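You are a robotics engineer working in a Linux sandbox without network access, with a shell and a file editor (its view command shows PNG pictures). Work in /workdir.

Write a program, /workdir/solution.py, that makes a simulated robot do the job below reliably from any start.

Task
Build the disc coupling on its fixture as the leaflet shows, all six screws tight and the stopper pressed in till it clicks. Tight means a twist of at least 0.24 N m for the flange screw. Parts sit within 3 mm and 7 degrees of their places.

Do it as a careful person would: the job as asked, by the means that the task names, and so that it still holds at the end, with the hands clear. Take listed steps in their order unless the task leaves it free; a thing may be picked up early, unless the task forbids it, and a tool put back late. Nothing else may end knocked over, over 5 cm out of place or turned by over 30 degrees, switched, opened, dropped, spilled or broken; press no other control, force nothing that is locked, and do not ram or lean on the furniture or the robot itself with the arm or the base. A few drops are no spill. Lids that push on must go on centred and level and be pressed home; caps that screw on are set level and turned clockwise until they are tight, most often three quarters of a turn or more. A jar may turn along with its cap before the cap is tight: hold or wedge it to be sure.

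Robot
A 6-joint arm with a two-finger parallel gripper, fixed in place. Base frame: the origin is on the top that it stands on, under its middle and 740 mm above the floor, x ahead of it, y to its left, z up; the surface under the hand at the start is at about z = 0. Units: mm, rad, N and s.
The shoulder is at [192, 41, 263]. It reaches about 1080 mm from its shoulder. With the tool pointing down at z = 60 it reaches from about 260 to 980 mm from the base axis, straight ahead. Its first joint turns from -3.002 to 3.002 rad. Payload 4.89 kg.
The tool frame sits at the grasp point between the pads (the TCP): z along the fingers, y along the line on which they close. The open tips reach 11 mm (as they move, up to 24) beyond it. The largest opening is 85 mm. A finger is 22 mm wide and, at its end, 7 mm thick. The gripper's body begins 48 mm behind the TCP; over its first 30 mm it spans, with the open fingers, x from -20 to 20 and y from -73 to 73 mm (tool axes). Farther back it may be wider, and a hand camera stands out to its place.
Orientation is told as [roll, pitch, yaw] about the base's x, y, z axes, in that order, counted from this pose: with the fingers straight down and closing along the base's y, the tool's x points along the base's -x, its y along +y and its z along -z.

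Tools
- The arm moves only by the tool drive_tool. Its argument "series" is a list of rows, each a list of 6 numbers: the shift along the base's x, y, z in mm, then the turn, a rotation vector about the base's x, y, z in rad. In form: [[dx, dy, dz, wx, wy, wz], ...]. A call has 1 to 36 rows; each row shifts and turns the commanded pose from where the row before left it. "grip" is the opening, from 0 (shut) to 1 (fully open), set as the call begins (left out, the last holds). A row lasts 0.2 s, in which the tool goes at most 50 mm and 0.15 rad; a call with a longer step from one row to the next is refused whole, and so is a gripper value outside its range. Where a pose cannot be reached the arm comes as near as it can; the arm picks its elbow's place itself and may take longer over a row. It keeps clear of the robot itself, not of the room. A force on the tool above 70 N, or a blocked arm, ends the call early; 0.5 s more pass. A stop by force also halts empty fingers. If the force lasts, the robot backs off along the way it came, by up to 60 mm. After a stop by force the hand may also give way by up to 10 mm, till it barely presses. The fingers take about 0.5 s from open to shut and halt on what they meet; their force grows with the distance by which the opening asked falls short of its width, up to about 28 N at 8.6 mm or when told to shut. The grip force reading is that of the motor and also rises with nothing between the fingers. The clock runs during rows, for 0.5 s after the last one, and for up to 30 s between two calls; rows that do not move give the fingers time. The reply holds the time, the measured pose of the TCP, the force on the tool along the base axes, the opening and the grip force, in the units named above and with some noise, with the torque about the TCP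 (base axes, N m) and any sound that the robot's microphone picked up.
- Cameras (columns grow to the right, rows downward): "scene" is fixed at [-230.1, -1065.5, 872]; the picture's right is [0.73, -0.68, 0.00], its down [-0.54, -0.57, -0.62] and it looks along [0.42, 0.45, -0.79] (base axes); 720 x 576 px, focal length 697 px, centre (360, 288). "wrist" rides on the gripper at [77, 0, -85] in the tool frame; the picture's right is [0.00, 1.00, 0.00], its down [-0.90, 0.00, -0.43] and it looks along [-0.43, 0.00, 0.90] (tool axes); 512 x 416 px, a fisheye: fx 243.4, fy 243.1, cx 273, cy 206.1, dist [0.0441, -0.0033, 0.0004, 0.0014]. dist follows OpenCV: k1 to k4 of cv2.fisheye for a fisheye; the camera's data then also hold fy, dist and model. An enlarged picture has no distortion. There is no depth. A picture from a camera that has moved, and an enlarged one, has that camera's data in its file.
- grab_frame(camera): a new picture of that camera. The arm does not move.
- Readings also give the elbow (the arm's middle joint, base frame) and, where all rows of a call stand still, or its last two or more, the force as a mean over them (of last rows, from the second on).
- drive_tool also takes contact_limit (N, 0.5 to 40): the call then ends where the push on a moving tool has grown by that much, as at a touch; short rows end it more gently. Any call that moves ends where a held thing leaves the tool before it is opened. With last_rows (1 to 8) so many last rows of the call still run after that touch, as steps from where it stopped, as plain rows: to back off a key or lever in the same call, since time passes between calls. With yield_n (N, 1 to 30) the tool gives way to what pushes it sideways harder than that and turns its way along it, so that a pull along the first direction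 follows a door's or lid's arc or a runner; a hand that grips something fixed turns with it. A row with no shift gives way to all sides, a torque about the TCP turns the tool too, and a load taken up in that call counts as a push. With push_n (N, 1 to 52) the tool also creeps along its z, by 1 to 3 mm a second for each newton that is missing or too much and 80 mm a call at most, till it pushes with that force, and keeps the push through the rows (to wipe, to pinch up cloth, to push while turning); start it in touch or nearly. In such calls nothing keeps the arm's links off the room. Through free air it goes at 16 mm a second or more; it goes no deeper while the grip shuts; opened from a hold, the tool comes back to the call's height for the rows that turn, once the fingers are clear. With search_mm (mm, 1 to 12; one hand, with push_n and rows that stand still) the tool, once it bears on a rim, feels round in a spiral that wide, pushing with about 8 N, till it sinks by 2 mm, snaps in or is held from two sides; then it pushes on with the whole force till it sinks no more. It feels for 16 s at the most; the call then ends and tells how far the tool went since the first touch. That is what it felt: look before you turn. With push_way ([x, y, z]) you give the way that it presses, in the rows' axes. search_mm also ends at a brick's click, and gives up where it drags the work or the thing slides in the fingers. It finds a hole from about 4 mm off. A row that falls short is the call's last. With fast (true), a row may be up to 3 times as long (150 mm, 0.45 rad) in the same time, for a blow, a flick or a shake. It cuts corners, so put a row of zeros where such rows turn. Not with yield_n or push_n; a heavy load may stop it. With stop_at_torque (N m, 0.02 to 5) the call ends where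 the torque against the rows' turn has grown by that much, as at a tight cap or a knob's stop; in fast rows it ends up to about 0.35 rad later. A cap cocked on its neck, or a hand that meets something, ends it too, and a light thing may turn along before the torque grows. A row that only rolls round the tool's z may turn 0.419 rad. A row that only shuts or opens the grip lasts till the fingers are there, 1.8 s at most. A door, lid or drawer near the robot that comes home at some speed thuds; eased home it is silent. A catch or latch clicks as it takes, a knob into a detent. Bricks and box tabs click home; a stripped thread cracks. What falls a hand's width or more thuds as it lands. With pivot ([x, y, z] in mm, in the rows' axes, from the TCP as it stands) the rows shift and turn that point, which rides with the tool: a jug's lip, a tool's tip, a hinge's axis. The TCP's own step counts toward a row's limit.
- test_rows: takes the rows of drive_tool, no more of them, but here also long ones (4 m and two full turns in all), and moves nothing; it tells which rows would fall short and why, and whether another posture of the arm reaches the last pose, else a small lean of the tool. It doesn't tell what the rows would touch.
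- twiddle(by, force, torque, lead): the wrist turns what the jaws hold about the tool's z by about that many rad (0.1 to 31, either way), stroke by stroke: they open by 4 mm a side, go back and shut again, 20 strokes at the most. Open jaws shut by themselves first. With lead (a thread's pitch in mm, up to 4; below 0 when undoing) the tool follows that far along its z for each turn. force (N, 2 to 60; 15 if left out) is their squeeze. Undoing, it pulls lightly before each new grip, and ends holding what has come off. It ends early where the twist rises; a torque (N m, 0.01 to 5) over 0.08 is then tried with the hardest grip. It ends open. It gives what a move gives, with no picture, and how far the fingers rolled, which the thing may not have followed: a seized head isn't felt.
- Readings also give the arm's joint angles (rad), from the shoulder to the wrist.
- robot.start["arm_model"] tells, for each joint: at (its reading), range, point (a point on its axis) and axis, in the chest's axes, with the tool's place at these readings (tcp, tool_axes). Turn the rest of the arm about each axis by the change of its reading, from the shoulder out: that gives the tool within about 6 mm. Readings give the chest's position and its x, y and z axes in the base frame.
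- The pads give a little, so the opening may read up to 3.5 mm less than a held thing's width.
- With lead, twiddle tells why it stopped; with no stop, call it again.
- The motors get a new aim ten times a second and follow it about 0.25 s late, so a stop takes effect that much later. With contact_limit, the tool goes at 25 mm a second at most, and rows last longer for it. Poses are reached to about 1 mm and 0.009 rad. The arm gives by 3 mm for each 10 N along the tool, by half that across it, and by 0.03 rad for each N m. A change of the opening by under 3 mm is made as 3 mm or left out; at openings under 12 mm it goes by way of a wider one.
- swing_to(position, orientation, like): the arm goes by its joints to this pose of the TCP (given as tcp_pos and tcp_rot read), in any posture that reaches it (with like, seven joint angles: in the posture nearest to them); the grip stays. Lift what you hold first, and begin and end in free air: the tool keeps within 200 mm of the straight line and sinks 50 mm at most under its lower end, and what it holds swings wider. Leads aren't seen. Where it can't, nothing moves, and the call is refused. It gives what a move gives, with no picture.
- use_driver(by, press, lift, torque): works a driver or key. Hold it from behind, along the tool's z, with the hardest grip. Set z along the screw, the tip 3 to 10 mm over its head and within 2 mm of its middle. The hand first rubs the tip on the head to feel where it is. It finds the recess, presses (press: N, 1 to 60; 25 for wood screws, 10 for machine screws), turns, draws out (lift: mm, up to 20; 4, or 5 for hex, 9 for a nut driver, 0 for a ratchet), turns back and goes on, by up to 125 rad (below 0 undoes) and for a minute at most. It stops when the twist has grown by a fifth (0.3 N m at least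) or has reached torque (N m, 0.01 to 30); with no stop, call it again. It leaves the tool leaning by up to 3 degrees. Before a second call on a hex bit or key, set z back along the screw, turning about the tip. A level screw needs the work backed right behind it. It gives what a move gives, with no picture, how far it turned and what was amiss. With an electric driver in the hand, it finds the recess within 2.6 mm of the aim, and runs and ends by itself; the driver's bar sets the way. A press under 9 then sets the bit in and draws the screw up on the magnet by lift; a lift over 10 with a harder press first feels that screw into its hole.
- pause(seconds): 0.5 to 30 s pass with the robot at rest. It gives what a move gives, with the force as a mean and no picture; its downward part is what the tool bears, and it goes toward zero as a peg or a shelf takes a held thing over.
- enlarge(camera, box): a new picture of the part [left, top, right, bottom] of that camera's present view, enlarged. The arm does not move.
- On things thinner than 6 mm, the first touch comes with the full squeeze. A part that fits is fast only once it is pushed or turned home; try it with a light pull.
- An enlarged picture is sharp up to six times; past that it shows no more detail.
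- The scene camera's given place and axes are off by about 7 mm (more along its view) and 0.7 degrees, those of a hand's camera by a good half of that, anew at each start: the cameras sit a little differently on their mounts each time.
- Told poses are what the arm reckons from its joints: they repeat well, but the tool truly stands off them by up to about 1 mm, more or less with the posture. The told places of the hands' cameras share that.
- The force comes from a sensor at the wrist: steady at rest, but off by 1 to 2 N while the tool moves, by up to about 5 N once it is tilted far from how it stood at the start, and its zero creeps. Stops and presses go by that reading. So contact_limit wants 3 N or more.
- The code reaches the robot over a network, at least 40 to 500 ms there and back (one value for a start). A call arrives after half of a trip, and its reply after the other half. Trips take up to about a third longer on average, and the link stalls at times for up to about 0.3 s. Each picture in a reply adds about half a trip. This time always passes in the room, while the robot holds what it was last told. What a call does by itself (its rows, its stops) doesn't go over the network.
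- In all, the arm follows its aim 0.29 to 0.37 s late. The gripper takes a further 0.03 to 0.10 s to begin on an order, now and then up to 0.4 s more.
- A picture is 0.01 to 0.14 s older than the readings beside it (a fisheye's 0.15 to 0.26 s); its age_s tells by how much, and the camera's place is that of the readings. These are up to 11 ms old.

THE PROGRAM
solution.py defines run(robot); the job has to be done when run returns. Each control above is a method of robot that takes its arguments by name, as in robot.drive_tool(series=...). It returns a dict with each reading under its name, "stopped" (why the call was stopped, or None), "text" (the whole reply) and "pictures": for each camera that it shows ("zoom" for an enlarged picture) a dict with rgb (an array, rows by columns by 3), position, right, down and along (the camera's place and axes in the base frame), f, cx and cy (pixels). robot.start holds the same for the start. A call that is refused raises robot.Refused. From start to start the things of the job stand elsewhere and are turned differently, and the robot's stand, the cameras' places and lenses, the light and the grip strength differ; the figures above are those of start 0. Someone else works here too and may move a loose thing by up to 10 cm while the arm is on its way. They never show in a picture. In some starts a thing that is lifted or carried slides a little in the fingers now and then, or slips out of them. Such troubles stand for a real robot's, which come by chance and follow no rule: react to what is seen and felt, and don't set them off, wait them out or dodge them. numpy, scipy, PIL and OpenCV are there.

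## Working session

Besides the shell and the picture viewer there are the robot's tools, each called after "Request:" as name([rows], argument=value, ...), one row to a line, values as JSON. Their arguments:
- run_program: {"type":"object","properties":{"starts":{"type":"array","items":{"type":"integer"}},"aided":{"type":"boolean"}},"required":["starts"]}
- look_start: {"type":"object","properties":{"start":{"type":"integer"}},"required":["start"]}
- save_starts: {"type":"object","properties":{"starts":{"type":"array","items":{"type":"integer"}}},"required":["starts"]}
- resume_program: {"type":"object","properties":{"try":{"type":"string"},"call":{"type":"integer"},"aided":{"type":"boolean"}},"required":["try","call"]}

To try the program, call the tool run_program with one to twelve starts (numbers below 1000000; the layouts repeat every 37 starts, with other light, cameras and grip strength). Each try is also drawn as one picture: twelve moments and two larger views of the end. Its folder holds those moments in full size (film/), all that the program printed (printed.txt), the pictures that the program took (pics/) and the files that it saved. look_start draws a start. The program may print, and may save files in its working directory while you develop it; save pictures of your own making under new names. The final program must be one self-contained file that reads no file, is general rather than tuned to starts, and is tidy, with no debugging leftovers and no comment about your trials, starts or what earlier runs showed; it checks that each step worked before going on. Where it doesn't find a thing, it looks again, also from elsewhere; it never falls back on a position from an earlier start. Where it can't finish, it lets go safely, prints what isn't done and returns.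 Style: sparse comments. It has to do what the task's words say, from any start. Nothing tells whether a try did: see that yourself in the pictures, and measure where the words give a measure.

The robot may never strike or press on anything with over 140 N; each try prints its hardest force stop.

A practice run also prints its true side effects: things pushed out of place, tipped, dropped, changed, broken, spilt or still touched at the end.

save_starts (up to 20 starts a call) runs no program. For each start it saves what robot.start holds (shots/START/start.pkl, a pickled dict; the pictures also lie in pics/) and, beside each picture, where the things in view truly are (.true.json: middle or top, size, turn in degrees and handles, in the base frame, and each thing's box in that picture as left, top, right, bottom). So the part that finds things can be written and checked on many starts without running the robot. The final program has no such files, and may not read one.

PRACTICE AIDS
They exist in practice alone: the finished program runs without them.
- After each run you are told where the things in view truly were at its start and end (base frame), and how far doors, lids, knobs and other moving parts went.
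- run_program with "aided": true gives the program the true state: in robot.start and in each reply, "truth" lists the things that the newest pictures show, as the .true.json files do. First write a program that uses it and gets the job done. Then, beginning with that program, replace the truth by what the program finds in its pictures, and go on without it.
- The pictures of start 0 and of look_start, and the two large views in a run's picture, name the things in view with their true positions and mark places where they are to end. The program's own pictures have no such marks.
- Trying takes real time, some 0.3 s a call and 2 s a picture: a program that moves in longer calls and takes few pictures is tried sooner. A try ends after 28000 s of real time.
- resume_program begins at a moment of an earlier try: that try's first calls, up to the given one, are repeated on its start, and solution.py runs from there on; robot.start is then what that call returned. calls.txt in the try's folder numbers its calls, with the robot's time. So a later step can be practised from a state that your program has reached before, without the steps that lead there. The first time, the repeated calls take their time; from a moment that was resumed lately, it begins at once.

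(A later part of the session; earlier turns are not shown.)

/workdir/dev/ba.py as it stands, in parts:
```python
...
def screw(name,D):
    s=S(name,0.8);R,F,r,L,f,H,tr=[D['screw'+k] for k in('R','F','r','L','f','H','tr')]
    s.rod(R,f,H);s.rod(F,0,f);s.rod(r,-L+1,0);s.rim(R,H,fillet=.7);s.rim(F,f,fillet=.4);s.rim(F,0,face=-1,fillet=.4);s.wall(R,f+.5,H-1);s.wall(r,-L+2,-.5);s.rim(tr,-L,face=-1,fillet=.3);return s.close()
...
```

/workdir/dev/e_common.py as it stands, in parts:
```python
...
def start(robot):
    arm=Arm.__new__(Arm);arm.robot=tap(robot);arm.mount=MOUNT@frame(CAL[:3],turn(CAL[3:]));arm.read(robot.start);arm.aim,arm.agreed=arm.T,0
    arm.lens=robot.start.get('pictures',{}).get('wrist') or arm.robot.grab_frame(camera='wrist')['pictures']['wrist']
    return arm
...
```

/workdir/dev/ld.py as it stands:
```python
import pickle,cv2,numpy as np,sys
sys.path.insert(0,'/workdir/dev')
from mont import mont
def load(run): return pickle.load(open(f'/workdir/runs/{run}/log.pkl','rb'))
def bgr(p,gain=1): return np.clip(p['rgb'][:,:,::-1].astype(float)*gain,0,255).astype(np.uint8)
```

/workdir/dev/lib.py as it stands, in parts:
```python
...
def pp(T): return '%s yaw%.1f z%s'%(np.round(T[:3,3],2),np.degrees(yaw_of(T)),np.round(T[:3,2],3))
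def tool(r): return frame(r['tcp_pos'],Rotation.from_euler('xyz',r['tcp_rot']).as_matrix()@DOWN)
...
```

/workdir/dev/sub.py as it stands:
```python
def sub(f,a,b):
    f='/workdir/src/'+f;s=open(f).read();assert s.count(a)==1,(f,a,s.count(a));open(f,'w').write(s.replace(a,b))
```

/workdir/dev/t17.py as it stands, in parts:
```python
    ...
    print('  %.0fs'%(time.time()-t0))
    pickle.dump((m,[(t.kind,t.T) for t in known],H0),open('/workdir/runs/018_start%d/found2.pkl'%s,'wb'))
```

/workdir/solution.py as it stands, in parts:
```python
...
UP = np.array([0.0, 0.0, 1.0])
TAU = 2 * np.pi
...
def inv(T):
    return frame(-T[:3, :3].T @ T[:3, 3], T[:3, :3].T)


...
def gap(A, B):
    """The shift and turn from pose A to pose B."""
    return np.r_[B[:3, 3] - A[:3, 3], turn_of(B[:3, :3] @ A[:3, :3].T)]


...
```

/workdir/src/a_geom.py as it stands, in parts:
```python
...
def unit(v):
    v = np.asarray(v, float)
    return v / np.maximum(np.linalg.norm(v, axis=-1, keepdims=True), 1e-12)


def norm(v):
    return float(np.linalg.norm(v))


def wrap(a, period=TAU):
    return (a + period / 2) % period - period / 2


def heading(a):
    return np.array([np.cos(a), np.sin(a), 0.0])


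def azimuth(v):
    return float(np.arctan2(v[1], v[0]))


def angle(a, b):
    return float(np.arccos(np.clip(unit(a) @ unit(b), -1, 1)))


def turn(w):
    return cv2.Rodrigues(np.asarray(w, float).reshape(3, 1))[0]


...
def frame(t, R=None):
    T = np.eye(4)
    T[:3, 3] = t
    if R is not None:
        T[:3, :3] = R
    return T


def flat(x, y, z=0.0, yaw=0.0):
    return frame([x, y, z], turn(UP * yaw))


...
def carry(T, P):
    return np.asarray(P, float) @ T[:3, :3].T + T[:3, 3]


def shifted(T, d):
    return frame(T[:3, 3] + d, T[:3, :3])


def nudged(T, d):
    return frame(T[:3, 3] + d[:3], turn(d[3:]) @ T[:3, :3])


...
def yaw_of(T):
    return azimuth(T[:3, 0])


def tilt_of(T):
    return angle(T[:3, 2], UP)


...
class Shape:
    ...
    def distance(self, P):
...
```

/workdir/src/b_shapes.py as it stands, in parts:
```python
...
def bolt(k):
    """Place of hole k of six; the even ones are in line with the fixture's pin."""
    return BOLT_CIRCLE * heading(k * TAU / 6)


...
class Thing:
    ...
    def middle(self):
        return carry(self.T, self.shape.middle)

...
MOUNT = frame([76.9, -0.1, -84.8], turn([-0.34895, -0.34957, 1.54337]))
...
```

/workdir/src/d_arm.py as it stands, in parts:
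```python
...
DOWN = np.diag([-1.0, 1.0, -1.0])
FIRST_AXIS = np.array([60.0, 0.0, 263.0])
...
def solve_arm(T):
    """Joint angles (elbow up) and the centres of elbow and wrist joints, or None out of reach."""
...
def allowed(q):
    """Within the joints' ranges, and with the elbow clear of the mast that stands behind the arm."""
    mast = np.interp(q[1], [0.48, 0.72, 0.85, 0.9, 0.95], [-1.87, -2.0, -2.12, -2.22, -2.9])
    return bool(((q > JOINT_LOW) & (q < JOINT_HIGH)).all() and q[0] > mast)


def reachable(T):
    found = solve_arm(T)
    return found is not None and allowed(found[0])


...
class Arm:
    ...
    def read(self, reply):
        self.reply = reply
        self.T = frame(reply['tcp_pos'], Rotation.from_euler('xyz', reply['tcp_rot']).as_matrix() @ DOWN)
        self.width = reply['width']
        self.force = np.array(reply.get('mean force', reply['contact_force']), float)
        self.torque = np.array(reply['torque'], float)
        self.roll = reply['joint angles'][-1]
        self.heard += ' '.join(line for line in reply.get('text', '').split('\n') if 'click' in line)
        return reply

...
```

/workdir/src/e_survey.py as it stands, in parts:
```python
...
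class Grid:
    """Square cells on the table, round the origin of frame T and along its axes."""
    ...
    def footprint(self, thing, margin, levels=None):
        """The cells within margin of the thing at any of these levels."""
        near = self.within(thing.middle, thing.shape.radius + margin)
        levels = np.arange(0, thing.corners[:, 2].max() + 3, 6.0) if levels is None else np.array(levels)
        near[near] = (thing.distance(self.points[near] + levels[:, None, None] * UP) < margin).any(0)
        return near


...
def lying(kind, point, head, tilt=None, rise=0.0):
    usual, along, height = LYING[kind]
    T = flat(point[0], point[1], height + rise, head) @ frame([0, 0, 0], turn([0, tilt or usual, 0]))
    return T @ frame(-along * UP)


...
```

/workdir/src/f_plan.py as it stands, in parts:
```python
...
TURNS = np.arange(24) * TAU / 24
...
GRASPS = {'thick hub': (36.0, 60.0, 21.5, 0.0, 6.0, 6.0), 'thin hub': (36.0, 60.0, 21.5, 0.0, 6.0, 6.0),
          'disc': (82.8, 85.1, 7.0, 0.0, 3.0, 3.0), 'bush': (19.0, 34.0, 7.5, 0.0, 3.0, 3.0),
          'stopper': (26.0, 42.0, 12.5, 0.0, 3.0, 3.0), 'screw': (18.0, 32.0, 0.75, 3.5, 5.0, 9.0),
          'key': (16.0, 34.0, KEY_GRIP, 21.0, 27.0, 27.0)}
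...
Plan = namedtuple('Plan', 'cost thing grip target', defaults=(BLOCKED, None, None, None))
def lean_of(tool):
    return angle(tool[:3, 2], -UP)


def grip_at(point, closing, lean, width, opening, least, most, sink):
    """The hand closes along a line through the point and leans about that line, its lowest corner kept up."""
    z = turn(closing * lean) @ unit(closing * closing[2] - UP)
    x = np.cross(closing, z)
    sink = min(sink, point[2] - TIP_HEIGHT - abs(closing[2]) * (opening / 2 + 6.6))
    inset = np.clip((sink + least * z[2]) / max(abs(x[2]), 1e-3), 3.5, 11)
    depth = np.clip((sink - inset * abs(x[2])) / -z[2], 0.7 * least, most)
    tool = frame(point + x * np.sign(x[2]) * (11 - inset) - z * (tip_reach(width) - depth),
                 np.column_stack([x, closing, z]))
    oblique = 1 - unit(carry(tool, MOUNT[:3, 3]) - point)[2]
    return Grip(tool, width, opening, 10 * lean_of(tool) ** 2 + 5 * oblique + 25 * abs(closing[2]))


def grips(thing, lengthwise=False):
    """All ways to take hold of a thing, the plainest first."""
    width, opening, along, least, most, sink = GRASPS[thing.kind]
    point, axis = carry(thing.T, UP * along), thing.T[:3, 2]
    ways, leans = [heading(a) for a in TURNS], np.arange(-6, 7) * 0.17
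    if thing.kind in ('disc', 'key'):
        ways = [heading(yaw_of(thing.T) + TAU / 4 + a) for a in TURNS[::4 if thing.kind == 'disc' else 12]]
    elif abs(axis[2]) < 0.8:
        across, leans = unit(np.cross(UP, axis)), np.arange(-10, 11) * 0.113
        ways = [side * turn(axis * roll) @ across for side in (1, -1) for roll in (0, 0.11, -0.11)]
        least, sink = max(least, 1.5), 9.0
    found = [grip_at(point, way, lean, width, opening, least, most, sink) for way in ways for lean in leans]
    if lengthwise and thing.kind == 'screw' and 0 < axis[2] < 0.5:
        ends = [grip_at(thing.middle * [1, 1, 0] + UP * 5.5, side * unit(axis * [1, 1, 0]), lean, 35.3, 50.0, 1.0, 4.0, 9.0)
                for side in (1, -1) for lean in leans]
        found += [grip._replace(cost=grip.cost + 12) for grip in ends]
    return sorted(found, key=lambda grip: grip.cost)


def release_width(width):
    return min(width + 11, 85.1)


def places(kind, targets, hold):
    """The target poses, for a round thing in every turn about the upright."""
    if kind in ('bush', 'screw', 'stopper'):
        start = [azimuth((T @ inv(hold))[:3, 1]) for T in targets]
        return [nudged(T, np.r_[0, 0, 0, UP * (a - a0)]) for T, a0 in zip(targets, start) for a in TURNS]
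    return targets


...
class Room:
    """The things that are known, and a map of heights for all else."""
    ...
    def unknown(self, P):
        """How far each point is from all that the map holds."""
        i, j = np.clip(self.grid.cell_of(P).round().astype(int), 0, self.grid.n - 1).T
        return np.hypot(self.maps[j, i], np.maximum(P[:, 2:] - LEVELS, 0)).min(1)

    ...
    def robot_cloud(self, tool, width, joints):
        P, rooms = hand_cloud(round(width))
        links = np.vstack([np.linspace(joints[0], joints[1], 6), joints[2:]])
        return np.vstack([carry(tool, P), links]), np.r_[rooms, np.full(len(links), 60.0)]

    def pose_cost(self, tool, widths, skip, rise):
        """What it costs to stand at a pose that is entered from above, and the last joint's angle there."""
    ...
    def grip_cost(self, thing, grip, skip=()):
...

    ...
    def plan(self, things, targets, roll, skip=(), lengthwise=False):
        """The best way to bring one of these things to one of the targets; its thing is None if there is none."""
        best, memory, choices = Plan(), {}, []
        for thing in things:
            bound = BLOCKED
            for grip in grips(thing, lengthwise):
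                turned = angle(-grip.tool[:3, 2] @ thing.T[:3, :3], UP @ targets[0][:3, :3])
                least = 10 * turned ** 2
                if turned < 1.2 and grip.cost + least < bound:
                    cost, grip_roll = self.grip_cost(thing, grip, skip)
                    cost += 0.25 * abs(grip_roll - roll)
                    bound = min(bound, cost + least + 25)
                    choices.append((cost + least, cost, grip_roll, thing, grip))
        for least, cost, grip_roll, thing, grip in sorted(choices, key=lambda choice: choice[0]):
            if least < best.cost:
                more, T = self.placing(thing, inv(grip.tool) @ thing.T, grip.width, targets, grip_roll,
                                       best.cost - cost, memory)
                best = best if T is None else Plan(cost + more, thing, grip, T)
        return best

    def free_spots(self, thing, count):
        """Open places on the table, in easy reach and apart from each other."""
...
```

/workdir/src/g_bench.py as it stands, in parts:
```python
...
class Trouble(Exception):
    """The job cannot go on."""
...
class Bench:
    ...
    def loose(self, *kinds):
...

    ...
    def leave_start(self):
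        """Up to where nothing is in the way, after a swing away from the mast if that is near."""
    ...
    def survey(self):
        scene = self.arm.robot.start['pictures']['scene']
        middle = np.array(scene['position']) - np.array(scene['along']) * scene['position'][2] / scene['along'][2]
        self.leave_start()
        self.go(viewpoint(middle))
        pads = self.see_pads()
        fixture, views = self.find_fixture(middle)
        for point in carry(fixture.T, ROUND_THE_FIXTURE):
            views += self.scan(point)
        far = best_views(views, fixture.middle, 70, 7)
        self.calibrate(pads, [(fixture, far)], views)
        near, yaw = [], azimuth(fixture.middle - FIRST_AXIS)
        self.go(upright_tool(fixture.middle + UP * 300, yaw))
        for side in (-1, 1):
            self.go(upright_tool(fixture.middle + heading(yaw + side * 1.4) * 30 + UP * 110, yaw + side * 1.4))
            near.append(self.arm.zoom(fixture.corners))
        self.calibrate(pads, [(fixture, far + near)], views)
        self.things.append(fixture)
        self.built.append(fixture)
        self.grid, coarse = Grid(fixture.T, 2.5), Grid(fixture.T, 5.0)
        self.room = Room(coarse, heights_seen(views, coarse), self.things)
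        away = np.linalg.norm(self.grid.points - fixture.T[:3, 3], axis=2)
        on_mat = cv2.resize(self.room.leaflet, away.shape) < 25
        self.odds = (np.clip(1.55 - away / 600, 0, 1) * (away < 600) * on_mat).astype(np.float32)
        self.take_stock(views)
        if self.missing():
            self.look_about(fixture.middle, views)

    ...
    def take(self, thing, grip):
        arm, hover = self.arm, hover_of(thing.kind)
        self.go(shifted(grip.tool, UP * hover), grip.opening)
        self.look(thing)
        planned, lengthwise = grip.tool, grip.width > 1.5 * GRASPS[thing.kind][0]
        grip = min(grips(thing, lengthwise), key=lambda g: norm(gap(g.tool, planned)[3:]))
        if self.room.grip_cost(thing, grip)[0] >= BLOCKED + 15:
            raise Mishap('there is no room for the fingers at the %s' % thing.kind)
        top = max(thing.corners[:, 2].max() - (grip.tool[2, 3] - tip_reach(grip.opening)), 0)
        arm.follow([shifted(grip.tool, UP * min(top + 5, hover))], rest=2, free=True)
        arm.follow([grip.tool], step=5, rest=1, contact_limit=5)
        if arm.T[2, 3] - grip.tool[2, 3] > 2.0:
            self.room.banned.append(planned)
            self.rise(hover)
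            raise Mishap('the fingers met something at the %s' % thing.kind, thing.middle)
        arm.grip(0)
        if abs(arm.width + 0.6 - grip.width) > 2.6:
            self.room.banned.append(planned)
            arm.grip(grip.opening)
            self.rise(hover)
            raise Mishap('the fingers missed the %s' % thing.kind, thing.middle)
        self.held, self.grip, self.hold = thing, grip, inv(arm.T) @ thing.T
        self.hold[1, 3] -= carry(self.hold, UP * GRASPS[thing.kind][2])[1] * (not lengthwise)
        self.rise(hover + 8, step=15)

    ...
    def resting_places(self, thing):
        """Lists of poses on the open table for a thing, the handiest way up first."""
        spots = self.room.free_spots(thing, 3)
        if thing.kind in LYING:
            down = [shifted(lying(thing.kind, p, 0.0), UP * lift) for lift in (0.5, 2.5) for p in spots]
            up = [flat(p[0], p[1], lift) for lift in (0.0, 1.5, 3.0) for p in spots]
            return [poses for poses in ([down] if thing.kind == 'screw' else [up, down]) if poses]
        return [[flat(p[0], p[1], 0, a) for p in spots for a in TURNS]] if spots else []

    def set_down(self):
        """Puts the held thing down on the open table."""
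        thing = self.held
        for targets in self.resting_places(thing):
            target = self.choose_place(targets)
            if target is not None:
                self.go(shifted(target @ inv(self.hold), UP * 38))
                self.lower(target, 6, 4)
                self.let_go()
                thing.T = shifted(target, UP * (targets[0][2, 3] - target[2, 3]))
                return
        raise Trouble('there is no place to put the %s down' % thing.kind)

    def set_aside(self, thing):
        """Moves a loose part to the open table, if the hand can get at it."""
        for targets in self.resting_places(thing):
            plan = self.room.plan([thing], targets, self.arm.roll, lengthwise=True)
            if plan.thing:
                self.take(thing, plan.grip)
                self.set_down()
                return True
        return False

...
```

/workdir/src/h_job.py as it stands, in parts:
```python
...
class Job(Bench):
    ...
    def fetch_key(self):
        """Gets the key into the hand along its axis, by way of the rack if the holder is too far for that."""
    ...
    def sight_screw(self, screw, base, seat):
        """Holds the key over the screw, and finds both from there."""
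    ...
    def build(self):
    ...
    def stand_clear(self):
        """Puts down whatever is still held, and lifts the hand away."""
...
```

```bash
cd /workdir/dev; cat > mock.py <<'EOF'
from lib import *
import lib,traceback
class Mock:
    Refused=KeyError
    def __init__(s,st):
        s.start=st;s.T=tool(st);s.w=85.1;s.t=0;s.job=None;s.pend=0
    def reply(s,stopped=None):
        f=solve_arm(s.T);q=f[0] if f else np.zeros(6)
        return dict(tcp_pos=s.T[:3,3],tcp_rot=Rotation.from_matrix(s.T[:3,:3]@DOWN).as_euler('xyz'),width=s.w,contact_force=[0,0,0],torque=[0,0,0],text='click',stopped=stopped,**{'joint angles':list(q)})
    def drive_tool(s,series,grip=None,**k):
        for r in series:
            r=np.array(r);pure=norm(r[:3])==0 and abs(abs(unit(r[3:])@s.T[:3,2])-1)<1e-3
            assert norm(r[:3])<=50 and norm(r[3:])<=(0.419 if pure else 0.15),r
            s.T=nudged(s.T,r)
            if not reachable(s.T): print('   UNREACH',pp(s.T),sys._getframe(2).f_code.co_name,sys._getframe(3).f_code.co_name)
        s.t+=0.2*len(series)+0.8
        if grip is not None: s.w=grip*85.1 if grip else s.pend
        return s.reply()
class MJ(Job):
    def survey(s):
        s.things+=s.given;s.built.append(s.things[0]);s.room=Room(Grid(s.things[0].T,5.),s.H,s.things);s.leave_start()
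    def look(s,t): pass
    def look_about(s,p,views=()): print('   look_about')
    def refit(s,t,l,T=None): return (t.T if T is None else T),0.9
    def check_hold(s): return True
    def take(s,t,g):
        s.arm.robot.pend=g.width-.6;print('  take %s r%.0f tilt%.0f lean%.0f w%.0f c%.0f'%(t.kind,norm((t.middle-FIRST_AXIS)[:2]),np.degrees(tilt_of(t.T)),np.degrees(lean_of(g.tool)),g.width,s.room.grip_cost(t,g)[0]),end='');Job.take(s,t,g)
    def let_go(s,*a):
        print(' -> z%.0f lean%.0f'%((s.arm.T@s.hold)[2,3],np.degrees(lean_of(s.arm.T))));Job.let_go(s,*a)
    def tighten(s,screw,base,seat):
        s.fetch_key();s.sight_screw(screw,base,seat);screw.T[2,3]-=4.2;s.tight.append(screw);return True
    def press(s,*a): s.arm.robot.pend=0;return Job.press(s,*a)
for a in sys.argv[1:]:
    st,seed=(list(map(int,a.split(':')))+[0])[:2];t0=time.time()
    m,kn,H=pickle.load(open('/workdir/runs/018_start%d/found2.pkl'%st,'rb'))
    R=Mock(pickle.load(open('/workdir/shots/%d/start.pkl'%st,'rb')));j=MJ(R);j.given=[Thing(*k) for k in kn];j.H=H
    if seed:
        rng=np.random.default_rng(seed);g=Grid(j.given[0].T,5.)
        for t in j.given: H[g.footprint(t,25)]=0
        for t in j.given[4:]:
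            if t.middle[2]>20 or 1.4<tilt_of(t.T): continue
            for _ in range(50):
                T=frame(t.middle+heading(rng.uniform(0,7))*rng.uniform(0,100))@flat(0,0,0,rng.uniform(0,7))@frame(-t.middle)@t.T;n=Thing(t.kind,T);P=carry(T,t.shape.edges[:,:3])
                if all(o.distance(P).min()>8 and o.distance(n.middle[None])[0]>5 and norm(o.middle-n.middle)>40 for o in j.given if o is not t) and carry(inv(j.given[0].T),P)[:,0].min()>-195 and carry(inv(j.given[0].T),P)[:,1].min()>-310 and norm((n.middle-FIRST_AXIS)[:2])<1060: t.T=T;break
    print('START',a)
    try: j.build();j.stand_clear();print('DONE',a,'robot %.0f s cpu %.0f'%(R.t,time.time()-t0))
    except Trouble as e: print('TROUBLE',a,e)
    except Exception: traceback.print_exc(file=sys.stdout)
EOF
export OMP_NUM_THREADS=1; python3 mock.py 12 2>&1 | cut -c1-200 | tail -50
```

```text
START 12
  take thick hub r429 tilt0 lean10 w36 c1 -> z18 lean10
  take bush r508 tilt0 lean10 w19 c1 -> z29 lean10
  take bush r829 tilt0 lean10 w19 c1 -> z29 lean10
  take bush r915 tilt0 lean10 w19 c1 -> z29 lean10
  take disc r686 tilt0 lean19 w83 c1 -> z34 lean19
  take screw r674 tilt78 lean52 w18 c8 -> z59 lean26
  take screw r813 tilt78 lean52 w18 c8 -> z59 lean26
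  take screw r694 tilt78 lean52 w18 c9 -> z59 lean26
  take key r978 tilt0 lean29 w16 c3 -> z3 lean29
  take key r790 tilt0 lean0 w16 c1 -> z3 lean0
  take bush r601 tilt0 lean10 w19 c2 -> z43 lean10
  take bush r738 tilt0 lean10 w19 c2 -> z43 lean10
  take bush r970 tilt0 lean19 w19 c1 -> z43 lean19
  take thin hub r543 tilt0 lean0 w36 c1 -> z56 lean0
  take screw r767 tilt78 lean9 w18 c4 -> z9 lean9
  take screw r520 tilt78 lean39 w18 c5 -> z82 lean39
fitting a screw: the hand cannot get at the screw
   look_about
fitting a screw: the hand cannot get at the screw
   look_about
fitting a screw: the hand cannot get at the screw
   look_about
fitting a screw: the hand cannot get at the screw
   look_about
fitting a screw: the hand cannot get at the screw
   look_about
fitting a screw: the hand cannot get at the screw
   look_about
fitting a screw: the hand cannot get at the screw
   look_about
fitting a screw: the hand cannot get at the screw
   look_about
fitting a screw: the hand cannot get at the screw
   look_about
fitting a screw: the hand cannot get at the screw
   look_about
fitting a screw: the hand cannot get at the screw
   look_about
fitting a screw: the hand cannot get at the screw
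TROUBLE 12 fitting a screw failed
```

```bash
cd /workdir/dev; python3 - <<'EOF'
from sub import sub
sub('f_plan.py',"    oblique = 1 - unit(carry(tool, MOUNT[:3, 3]) - point)[2]\n","    oblique = max(0.8 - unit(carry(tool, MOUNT[:3, 3]) - point)[2], 0)\n")
sub('f_plan.py',"10 * lean_of(tool) ** 2 + 5 * oblique","10 * lean_of(tool) ** 2 + 8 * oblique")
EOF
cat > t19.py <<'EOF'
from lib import *
m,kn,H=pickle.load(open('/workdir/runs/018_start12/found2.pkl','rb'))
F=kn[0][1];th=[Thing(*k) for k in kn[:4]]
for k in kn[4:]: H[Grid(F,5.).footprint(Thing(*k),25)]=0
th+=[Thing('thick hub',F@flat(0,0,20)),Thing('disc',F@flat(0,0,35.5)),Thing('thin hub',F@flat(0,0,57.5,TAU/6))]
room=Room(Grid(F,5.),H,th);thin=th[-1]
sc=Thing('screw',lying('screw',[600,-300],0))
G=[g for g in grips(sc) if abs(g.tool[2,1])<.01]
for k in (1,3,5):
  print('seat',k,np.degrees(wrap(azimuth(carry(thin.T,bolt(k))-F[:3,3])-azimuth(F[:3,3]-FIRST_AXIS))))
  for g in sorted(G,key=lambda g:(g.tool[2,0]>0,lean_of(g.tool))):
    hold=inv(g.tool)@sc.T;phi=np.degrees(angle(hold[:3,2],-UP))
    if phi>60 or phi<15: continue
    line=''
    for lift in (12,14.5,17):
        c=[room.pose_cost(T@inv(hold),(18,29),(),48)[0] for T in places('screw',[thin.T@frame(bolt(k)+UP*(8+lift))],hold)]
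        line+=' '+''.join('R' if x>=300 and x%100==0 else '#' if x>=100 else str(min(9,int(x/2))) for x in c)
    print('  phi %2.0f up%d'%(phi,g.tool[2,0]>0),line)
EOF
python3 t19.py
```

```text
seat 1 16.911835817330616
  phi 58 up0  RRRR4######RRR#########R RRRR1######RRR#########R RRRR1######RRR#########R
  phi 52 up0  RRR74######RRR#########R RRR41######RRR#########R RRR31######RRR#########R
  phi 46 up0  #R##########RR########## 4R411#######RR########## 3R300#######RR##########
  phi 39 up0  44444#######RR########## 11111#######RR########## 00000#######RR##########
  phi 33 up0  33233#######RR########## 00000#######RR########## 00000#######RR##########
  phi 26 up0  21122#######RR########## 00000#######RR########## 00000#######RR##########
  phi 20 up0  00000#######RR########## 00000#######RR########## 00000#######RR##########
  phi 58 up1  ##########RRRRRR4####### ##########RRRRRR1####### ##########RRRRRR1#######
  phi 52 up1  ##########RRRRR74####### ##########RRRRR41####### ##########RRRRR31#######
  phi 46 up1  ###########RRRR######### ###########RRRR11####### ###########RRRR00#######
  phi 39 up1  ###########RRR444####### ###########RRR111####### ###########RRR000#######
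  phi 33 up1  ###########RRR233####### ###########RRR000####### ###########RRR000#######
  phi 26 up1  ###########RRR122####### ###########RRR000####### ###########RRR000#######
  phi 20 up1  ###########RRR000####### ###########RRR000####### ###########RRR000#######
seat 3 137.0084466329385
  phi 58 up0  ########444RRR########## ########111RRR########## ########100RRR##########
  phi 52 up0  ########4444RR########## ########1111RR########## ########1000RR##########
  phi 46 up0  ############RR########## ########1111RR########## ########0000RR##########
  phi 39 up0  ########4444RR########## ########1111RR########## ########0000RR##########
  phi 33 up0  ########3323RR########## ########0000RR########## ########0000RR##########
  phi 26 up0  ########2212RR########## ########0000RR########## ########0000RR##########
  phi 20 up0  ########0000RR########## ########0000RR########## ########0000RR##########
  phi 58 up1  6#########RRRRR#####4448 4#########RRRRR#####1115 3#########RRRRR#####1004
  phi 52 up1  4#########RRRRR#####4444 1#########RRRRR#####1111 1#########RRRRR#####1000
  phi 46 up1  ###########RRRR######### 1##########RRRR#####1111 0##########RRRR#####0000
  phi 39 up1  4##########RRR######4444 1##########RRR######1111 0##########RRR######0000
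  phi 33 up1  3##########RRR######3323 0##########RRR######0000 0##########RRR######0000
  phi 26 up1  2##########RRR######2212 0##########RRR######0000 0##########RRR######0000
  phi 20 up1  0##########RRR######0000 0##########RRR######0000 0##########RRR######0000
seat 5 -102.92067112707483
  phi 58 up0  RR#########RRR##4R444### RR#########RRR##1R111### RR#########RRR##RR001###
  phi 52 up0  ###########RRR##44444### ###########RRR##11111### ###########RRR##10001###
  phi 46 up0  ###########RR########### ###########RR###11111### ###########RR###00000###
  phi 39 up0  ###########RR###44444### ###########RR###11111### ###########RR###00000###
  phi 33 up0  ###########RR###33233### ###########RR###00000### ###########RR###00000###
  phi 26 up0  ###########RR###22112### ###########RR###00000### ###########RR###00000###
  phi 20 up0  ###########RR###00000### ###########RR###00000### ###########RR###00000###
  phi 58 up1  ####4R444#RRRRR######### ####1R111#RRRRR######### ####RR001#RRRRR#########
  phi 52 up1  ####44444#RRRRR######### ####11111#RRRRR######### ####10001#RRRRR#########
  phi 46 up1  ##########RRRR########## ####11111#RRRR########## ####00000#RRRR##########
  phi 39 up1  ####44444##RRR########## ####11111##RRR########## ####00000##RRR##########
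  phi 33 up1  ####33233##RRR########## ####00000##RRR########## ####00000##RRR##########
  phi 26 up1  ####22112##RRR########## ####00000##RRR########## ####00000##RRR##########
  phi 20 up1  ####00000##RRR########## ####00000##RRR########## ####00000##RRR##########
```

```bash
cd /workdir/dev; cat >> lib.py <<'EOF'
def why(room,tool,widths,skip,rise=46):
    f=solve_arm(tool)
    if f is None or not allowed(f[0]) or not reachable(shifted(tool,UP*rise)) or abs(f[0][5])>2.85: return 'reach'
    o={}
    for w in widths:
        P,r=room.robot_cloud(tool,w,f[1]);d={'table':P[:,2]-r,'unknown':room.unknown(P)-r-6}
        for i,t in enumerate(room.things):
            if t not in skip: d['%s%d'%(t.kind,i)]=t.distance(P)-r
        for k,v in d.items():
            if v.min()<0: o[k]='%.1f@%s'%(v.min(),carry(inv(tool),P[v.argmin()]).round())
    return o
EOF
python3 - <<'EOF'
s=open('mock.py').read()
s=s.replace("def look_about(s,p,views=()): print('   look_about')","""def look_about(s,p,views=()):
        for t in s.loose(*KIT):
            if norm(t.middle-p)<1:
                print('   ',t.kind,pp(inv(s.things[0].T)@t.T),'r',norm((t.middle-FIRST_AXIS)[:2]),'spots',len(s.room.free_spots(t,3)))
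                for c,g in sorted([(s.room.grip_cost(t,g)[0],g) for g in grips(t,True)],key=lambda x:x[0])[:5]: print('     %.0f lean %.0f w%.0f'%(c,np.degrees(lean_of(g.tool)),g.width),why(s.room,g.tool,(g.width,g.opening),(t,)))
        raise Trouble('look_about')""")
open('mock.py','w').write(s)
EOF
export OMP_NUM_THREADS=1; python3 mock.py 12 2>&1 | cut -c1-200 | tail -12
```

```text
  take bush r970 tilt0 lean19 w19 c1 -> z43 lean20
  take thin hub r543 tilt0 lean0 w36 c0 -> z56 lean0
  take screw r767 tilt78 lean9 w18 c3 -> z9 lean9
  take screw r520 tilt78 lean52 w18 c8 -> z80 lean26
fitting a screw: the hand cannot get at the screw
    screw [-61.01  30.2    8.61] yaw29.2 z[-0.824 -0.455 -0.339] r 712.9234135546053 spots 3
     132 lean 45 w18 {'fixture0': '-2.5@[-4. 23. 23.]', 'thick hub4': '-3.4@[ 8. 30. 14.]'}
     138 lean 45 w18 {'fixture0': '-2.5@[  4. -23.  23.]', 'thick hub4': '-3.4@[ -8. -30.  14.]'}
     222 lean 39 w18 {'fixture0': '-1.0@[-7. 19. 23.]', 'thick hub4': '-4.5@[ 8. 30. 14.]'}
     226 lean 39 w18 {'fixture0': '-1.0@[  7. -19.  23.]', 'thick hub4': '-4.5@[ -8. -30.  14.]'}
     241 lean 39 w18 {'fixture0': '-3.0@[-4. 23. 23.]', 'thick hub4': '-2.6@[ 8. 29. 14.]', 'disc6': '-1.2@[ 20.  36. -13.]', 'screw11': '-0.5@[ 20.  36. -13.]'}
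TROUBLE 12 look_about
```

```bash
cd /workdir/dev; python3 - <<'EOF'
from sub import sub
s=open('../src/f_plan.py').read()
i=s.index('def grips(');j=s.index('def release_width')
s=s[:i]+'''def grips(thing, makeshift=False):
    """All ways to take hold of a thing, the plainest first; makeshift ones serve only to move it aside."""
    width, opening, along, least, most, sink = GRASPS[thing.kind]
    point, axis = carry(thing.T, UP * along), thing.T[:3, 2]
    ways, leans = [heading(a) for a in TURNS], np.arange(-6, 7) * 0.17
    if thing.kind in ('disc', 'key'):
        ways = [heading(yaw_of(thing.T) + TAU / 4 + a) for a in TURNS[::4 if thing.kind == 'disc' else 12]]
    elif abs(axis[2]) < 0.8:
        across, leans = unit(np.cross(UP, axis)), np.arange(-10, 11) * 0.113
        ways = [side * turn(axis * roll) @ across for side in (1, -1) for roll in (0, 0.11, -0.11)]
        least, sink = max(least, 1.5), 9.0

    def family(extra, point, ways, *sizes):
        found = [grip_at(point, way, lean, *sizes) for way in ways for lean in leans]
        return [grip._replace(cost=grip.cost + extra) for grip in found]
    found = family(0, point, ways, width, opening, least, most, sink)
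    if thing.kind in LYING:
        found += family(6, point, ways, width, width + 6, least, most, sink)
    if makeshift and thing.kind == 'screw' and abs(axis[2]) < 0.8:
        for along in (-15, -21):
            by_shank = family(10, carry(thing.T, UP * along), ways[::3], 7.6, 17.0, 2.0, 3.5, 4.5)
            found += [grip for grip in by_shank if grip.tool[:3, 2] @ axis > -0.17]
        if axis[2] > 0:
            ends = [side * unit(axis * [1, 1, 0]) for side in (1, -1)]
            found += family(12, thing.middle * [1, 1, 0] + UP * 5.5, ends, 35.3, 50.0, 1.0, 4.0, 9.0)
    return sorted(found, key=lambda grip: grip.cost)


'''+s[j:]
s=s.replace('lengthwise','makeshift')
s=s.replace('''                turned = angle(-grip.tool[:3, 2] @ thing.T[:3, :3], UP @ targets[0][:3, :3])
''','''                turned = np.arccos(np.clip((ups @ (-grip.tool[:3, 2] @ thing.T[:3, :3])).max(), -1, 1))
''').replace('''        best, memory, choices = Plan(), {}, []
''','''        best, memory, choices = Plan(), {}, []
        ups = np.array([T[2, :3] for T in targets])
''')
open('../src/f_plan.py','w').write(s)
sub('g_bench.py','''        planned, lengthwise = grip.tool, grip.width > 1.5 * GRASPS[thing.kind][0]
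        grip = min(grips(thing, lengthwise), key=lambda g: norm(gap(g.tool, planned)[3:]))
''','''        planned, usual = grip.tool, grip.width == GRASPS[thing.kind][0]
        grip = min((g for g in grips(thing, not usual) if g.opening == grip.opening),
                   key=lambda g: norm(gap(g.tool, planned) * [1, 1, 1, 200, 200, 200]), default=grip)
''')
sub('g_bench.py',"* (not lengthwise)","* usual")
sub('g_bench.py',"lengthwise=True","makeshift=True")
sub('g_bench.py','''            down = [shifted(lying(thing.kind, p, 0.0), UP * lift) for lift in (0.5, 2.5) for p in spots]
''','''            rests = [(None, 0.5), (None, 2.5)] + [(1.6, 3.0), (1.85, 3.5)] * (thing.kind == 'screw')
            down = [lying(thing.kind, p, 0.0, *rest) for rest in rests for p in spots]
''')
sub('g_bench.py','''                thing.T = shifted(target, UP * (targets[0][2, 3] - target[2, 3]))
''','''                if tilt_of(target) > 0.5:
                    thing.T = lying(thing.kind, carry(target, UP * LYING[thing.kind][1]), azimuth(target[:3, 2]))
                else:
                    thing.T = shifted(target, -UP * target[2, 3])
''')
EOF
cat > mk.sh <<'EOF'
export OMP_NUM_THREADS=1; n=$(( ($#+1)/2 )); python3 mock.py "${@:1:$n}" > /tmp/a.txt 2>&1 & python3 mock.py "${@:$((n+1))}" > /tmp/b.txt 2>&1; wait; cat /tmp/a.txt /tmp/b.txt > /tmp/m.txt
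EOF
bash mk.sh 7 12 13 15 16 23 27 28 29 30; grep -vE "take (bush|thick|thin|disc|stopper).* lean(0|10) .*lean(0|10)$|take screw r[0-9]+ tilt78 .* z(59|60|62|78|80) " /tmp/m.txt | cut -c1-220
```

```text
START 7
  take disc r749 tilt0 lean19 w83 c1 -> z34 lean20
  take screw r577 tilt78 lean13 w18 c2 -> z64 lean65
  take screw r987 tilt78 lean33 w18 c7 -> z64 lean46
  take key r1026 tilt0 lean39 w16 c10 -> z3 lean39
  take key r897 tilt0 lean0 w16 c1 -> z3 lean0
  take bush r962 tilt0 lean19 w19 c1 -> z43 lean19
  take bush r1033 tilt0 lean39 w19 c5 -> z43 lean39
  take screw r832 tilt78 lean13 w18 c18 -> z82 lean65
fitting a screw: the hand cannot get at the screw
    screw [-48.73  84.65   8.69] yaw5.3 z[0.974 0.086 0.21 ] r 822.6283531928218 spots 3
     312 lean 0 w35 reach
     312 lean 6 w35 reach
     313 lean 13 w35 reach
     313 lean 6 w35 reach
     313 lean 19 w35 reach
TROUBLE 7 look_about
START 12
  take screw r713 tilt110 lean26 w8 c19 -> z9 lean6
  take disc r686 tilt0 lean19 w83 c1 -> z34 lean19
  take key r978 tilt0 lean29 w16 c3 -> z3 lean29
  take key r790 tilt0 lean0 w16 c1 -> z3 lean0
  take bush r970 tilt0 lean19 w19 c1 -> z43 lean20
  take screw r694 tilt78 lean58 w18 c11   UNREACH [ 124.4 -672.2  165. ] yaw-40.3 z[ 0.649 -0.549 -0.526] go insert
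   UNREACH [ 124.4 -672.2  165. ] yaw-40.3 z[ 0.649 -0.549 -0.526] go insert
   UNREACH [ 131.2 -668.2  165. ] yaw-28.4 z[ 0.61  -0.547 -0.574] go insert
 -> z77 lean20
  take screw r767 tilt78 lean9 w18 c3 -> z9 lean9
fitting a screw: the hand cannot get at the screw
    screw [-185.54  217.9     8.77] yaw74.8 z[0.254 0.944 0.21 ] r 921.7667531070431 spots 3
     137 lean 19 w35 {'unknown': '-1.8@[100.  16. -78.]'}
     156 lean 6 w18 {'unknown': '-11.0@[-19. -56. -32.]'}
     156 lean 13 w18 {'unknown': '-11.0@[-20. -56. -32.]'}
     156 lean 6 w18 {'unknown': '-11.0@[ -6.  56. -32.]'}
     157 lean 19 w18 {'unknown': '-11.0@[-19. -56. -32.]'}
TROUBLE 12 look_about
START 13
  take screw r606 tilt78 lean26 w18 c2 -> z64 lean52
  take key r890 tilt0 lean0 w16 c1 -> z3 lean0
  take bush r895 tilt0 lean19 w19 c2 -> z43 lean20
  take screw r529 tilt78 lean26 w18 c5 -> z82 lean52
  take screw r505 tilt99 lean0 w18 c0 -> z11 lean7
  take screw r590 tilt78 lean26 w18 c5   UNREACH [  44.5 -567.9   81.1] yaw64.1 z[ 0.046 -0.343 -0.938] go insert
   UNREACH [  59.4 -566.5   84.7] yaw59.5 z[ 0.125 -0.301 -0.945] go insert
   UNREACH [  74.3 -565.2   88.3] yaw55.5 z[ 0.204 -0.254 -0.945] go insert
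   UNREACH [  89.2 -563.9   91.9] yaw51.9 z[ 0.28  -0.206 -0.938] go insert
   UNREACH [ 104.  -562.6   95.5] yaw48.5 z[ 0.355 -0.156 -0.922] go insert
   UNREACH [ 118.9 -561.2   99.1] yaw45.2 z[ 0.425 -0.105 -0.899] go insert
   UNREACH [ 133.8 -559.9  102.7] yaw41.9 z[ 0.494 -0.053 -0.868] go insert
   UNREACH [ 148.7 -558.6  106.4] yaw38.2 z[ 0.558 -0.001 -0.83 ] go insert
 -> z82 lean52
fitting a screw: the hand cannot get at the screw
    screw [-41.69 120.88   8.68] yaw58.1 z[0.516 0.831 0.21 ] r 706.0836034531078 spots 3
     147 lean 52 w18 {'rack1': '-7.0@[-8. 30. 14.]'}
     147 lean 46 w18 {'rack1': '-7.2@[-8. 30. 14.]'}
     153 lean 52 w18 {'rack1': '-5.0@[-3. 25. 15.]'}
     154 lean 46 w18 {'rack1': '-5.5@[ 7. 19. 24.]'}
     156 lean 45 w18 {'rack1': '-8.6@[ 7. 23. 23.]'}
TROUBLE 13 look_about
START 15
  take screw r655 tilt78 lean32 w18 c3 -> z65 lean46
  take key r1002 tilt0 lean29 w16 c6 -> z4 lean29
  take key r852 tilt0 lean0 w16 c1 -> z4 lean0
  take bush r991 tilt0 lean29 w19 c6 -> z43 lean29
  take screw r824 tilt78 lean13 w18 c2 -> z83 lean65
  take screw r849 tilt78 lean19 w8 c11 -> z11 lean6
  take screw r745 tilt78 lean39 w18 c5 -> z83 lean39
  take screw r826 tilt78 lean6 w18 c2 -> z9 lean6
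  take key r852 tilt0 lean0 w16 c1 -> z4 lean0
  take key r852 tilt0 lean39 w16 c5 -> z4 lean39
DONE 15 robot 525 s cpu 30
START 16
  take disc r562 tilt0 lean19 w83 c1 -> z34 lean20
  take screw r617 tilt78 lean39 w18 c5 -> z65 lean39
  take key r833 tilt0 lean0 w16 c1 -> z3 lean0
  take bush r311 tilt0 lean19 w19 c1 -> z43 lean19
  take bush r530 tilt0 lean29 w19 c4 -> z43 lean29
  take bush r489 tilt0 lean19 w19 c8 -> z43 lean20
  take screw r708 tilt78 lean32 w18 c14 -> z82 lean45
  take screw r616 tilt78 lean6 w18 c2 -> z9 lean7
  take screw r516 tilt78 lean19 w35 c13 -> z9 lean19
  take screw r709 tilt78 lean39 w18 c5 -> z82 lean39
  take key r833 tilt0 lean0 w16 c1 -> z3 lean0
DONE 16 robot 505 s cpu 35
START 23
  take disc r626 tilt0 lean19 w83 c1 -> z34 lean19
  take screw r564 tilt78 lean45 w18 c7 -> z61 lean33
  take screw r685 tilt78 lean13 w18 c6 -> z64 lean65
  take key r893 tilt0 lean0 w16 c1 -> z3 lean0
  take screw r723 tilt78 lean13 w35 c14 -> z9 lean13
  take screw r741 tilt78 lean39 w18 c5 -> z82 lean39
  take screw r495 tilt78 lean0 w35 c14 -> z9 lean0
  take screw r520 tilt78 lean39 w18 c5 -> z82 lean39
  take screw r885 tilt78 lean13 w35 c13 -> z9 lean13
  take screw r740 tilt78 lean32 w18 c3 -> z82 lean46
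  take key r892 tilt0 lean0 w16 c1 -> z3 lean0
DONE 23 robot 491 s cpu 36
START 27
  take screw r621 tilt78 lean45 w18 c6 -> z64 lean33
  take screw r732 tilt78 lean32 w18 c3 -> z65 lean46
tightening a screw: the hand cannot get at the key
    key [-184.06  297.27    4.76] yaw-108.3 z[-0.     0.001  1.   ] r 1021.8628384629859 spots 3
     129 lean 49 w16 {'unknown': '-6.0@[-20. -56. -74.]'}
     164 lean 49 w16 {'unknown': '-6.0@[ 20.  56. -74.]'}
     172 lean 58 w16 {'unknown': '-15.1@[ -91.   41. -242.]'}
     180 lean 58 w16 {'unknown': '-15.1@[  91.  -41. -242.]'}
     300 lean 10 w16 reach
TROUBLE 27 look_about
START 28
  take screw r755 tilt2 lean0 w18 c1 -> z60 lean2
  take screw r530 tilt78 lean39 w18 c5 -> z65 lean39
  take key r970 tilt0 lean29 w16 c3 -> z3 lean29
  take key r772 tilt0 lean0 w16 c1 -> z3 lean0
  take screw r761 tilt78 lean26 w18 c2 -> z83 lean52
  take screw r735 tilt78 lean19 w18 c1 -> z83 lean58
  take screw r837 tilt78 lean32 w18 c5 -> z11 lean4
  take key r801 tilt0 lean0 w16 c1 -> z3 lean0
  take key r801 tilt0 lean19 w16 c1 -> z4 lean19
DONE 28 robot 502 s cpu 35
START 29
  take screw r590 tilt107 lean52 w8 c27 -> z11 lean53
  take key r946 tilt0 lean19 w16 c1 -> z3 lean19
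  take key r765 tilt0 lean0 w16 c1 -> z3 lean0
  take screw r881 tilt78 lean14 w18 c3 -> z83 lean65
fitting a screw: the hand cannot get at the screw
    screw [-187.66  128.49    8.86] yaw-89.2 z[ 0.022 -0.978  0.209] r 850.1940562428521 spots 3
     155 lean 0 w18 {'unknown': '-11.0@[-20. -56. -32.]'}
     155 lean 0 w18 {'unknown': '-11.0@[-20.  56. -32.]'}
     156 lean 6 w18 {'unknown': '-11.0@[-19. -56. -32.]'}
     156 lean 6 w18 {'unknown': '-11.0@[-20.  44. -32.]'}
     156 lean 13 w18 {'unknown': '-11.0@[-19. -56. -32.]'}
TROUBLE 29 look_about
START 30
  take disc r696 tilt0 lean19 w83 c1 -> z34 lean20
  take key r941 tilt0 lean19 w16 c4 -> z4 lean19
  take key r773 tilt0 lean0 w16 c1 -> z4 lean0
  take bush r1002 tilt0 lean29 w19 c3 -> z43 lean29
  take screw r796 tilt78 lean13 w18 c3 -> z83 lean65
  take screw r610 tilt101 lean58 w18 c11 -> z83 lean42
  take screw r867 tilt78 lean0 w18 c0 -> z9 lean0
  take key r801 tilt0 lean0 w16 c1 -> z4 lean0
  take key r801 tilt0 lean10 w16 c0 -> z4 lean10
DONE 30 robot 501 s cpu 28
```

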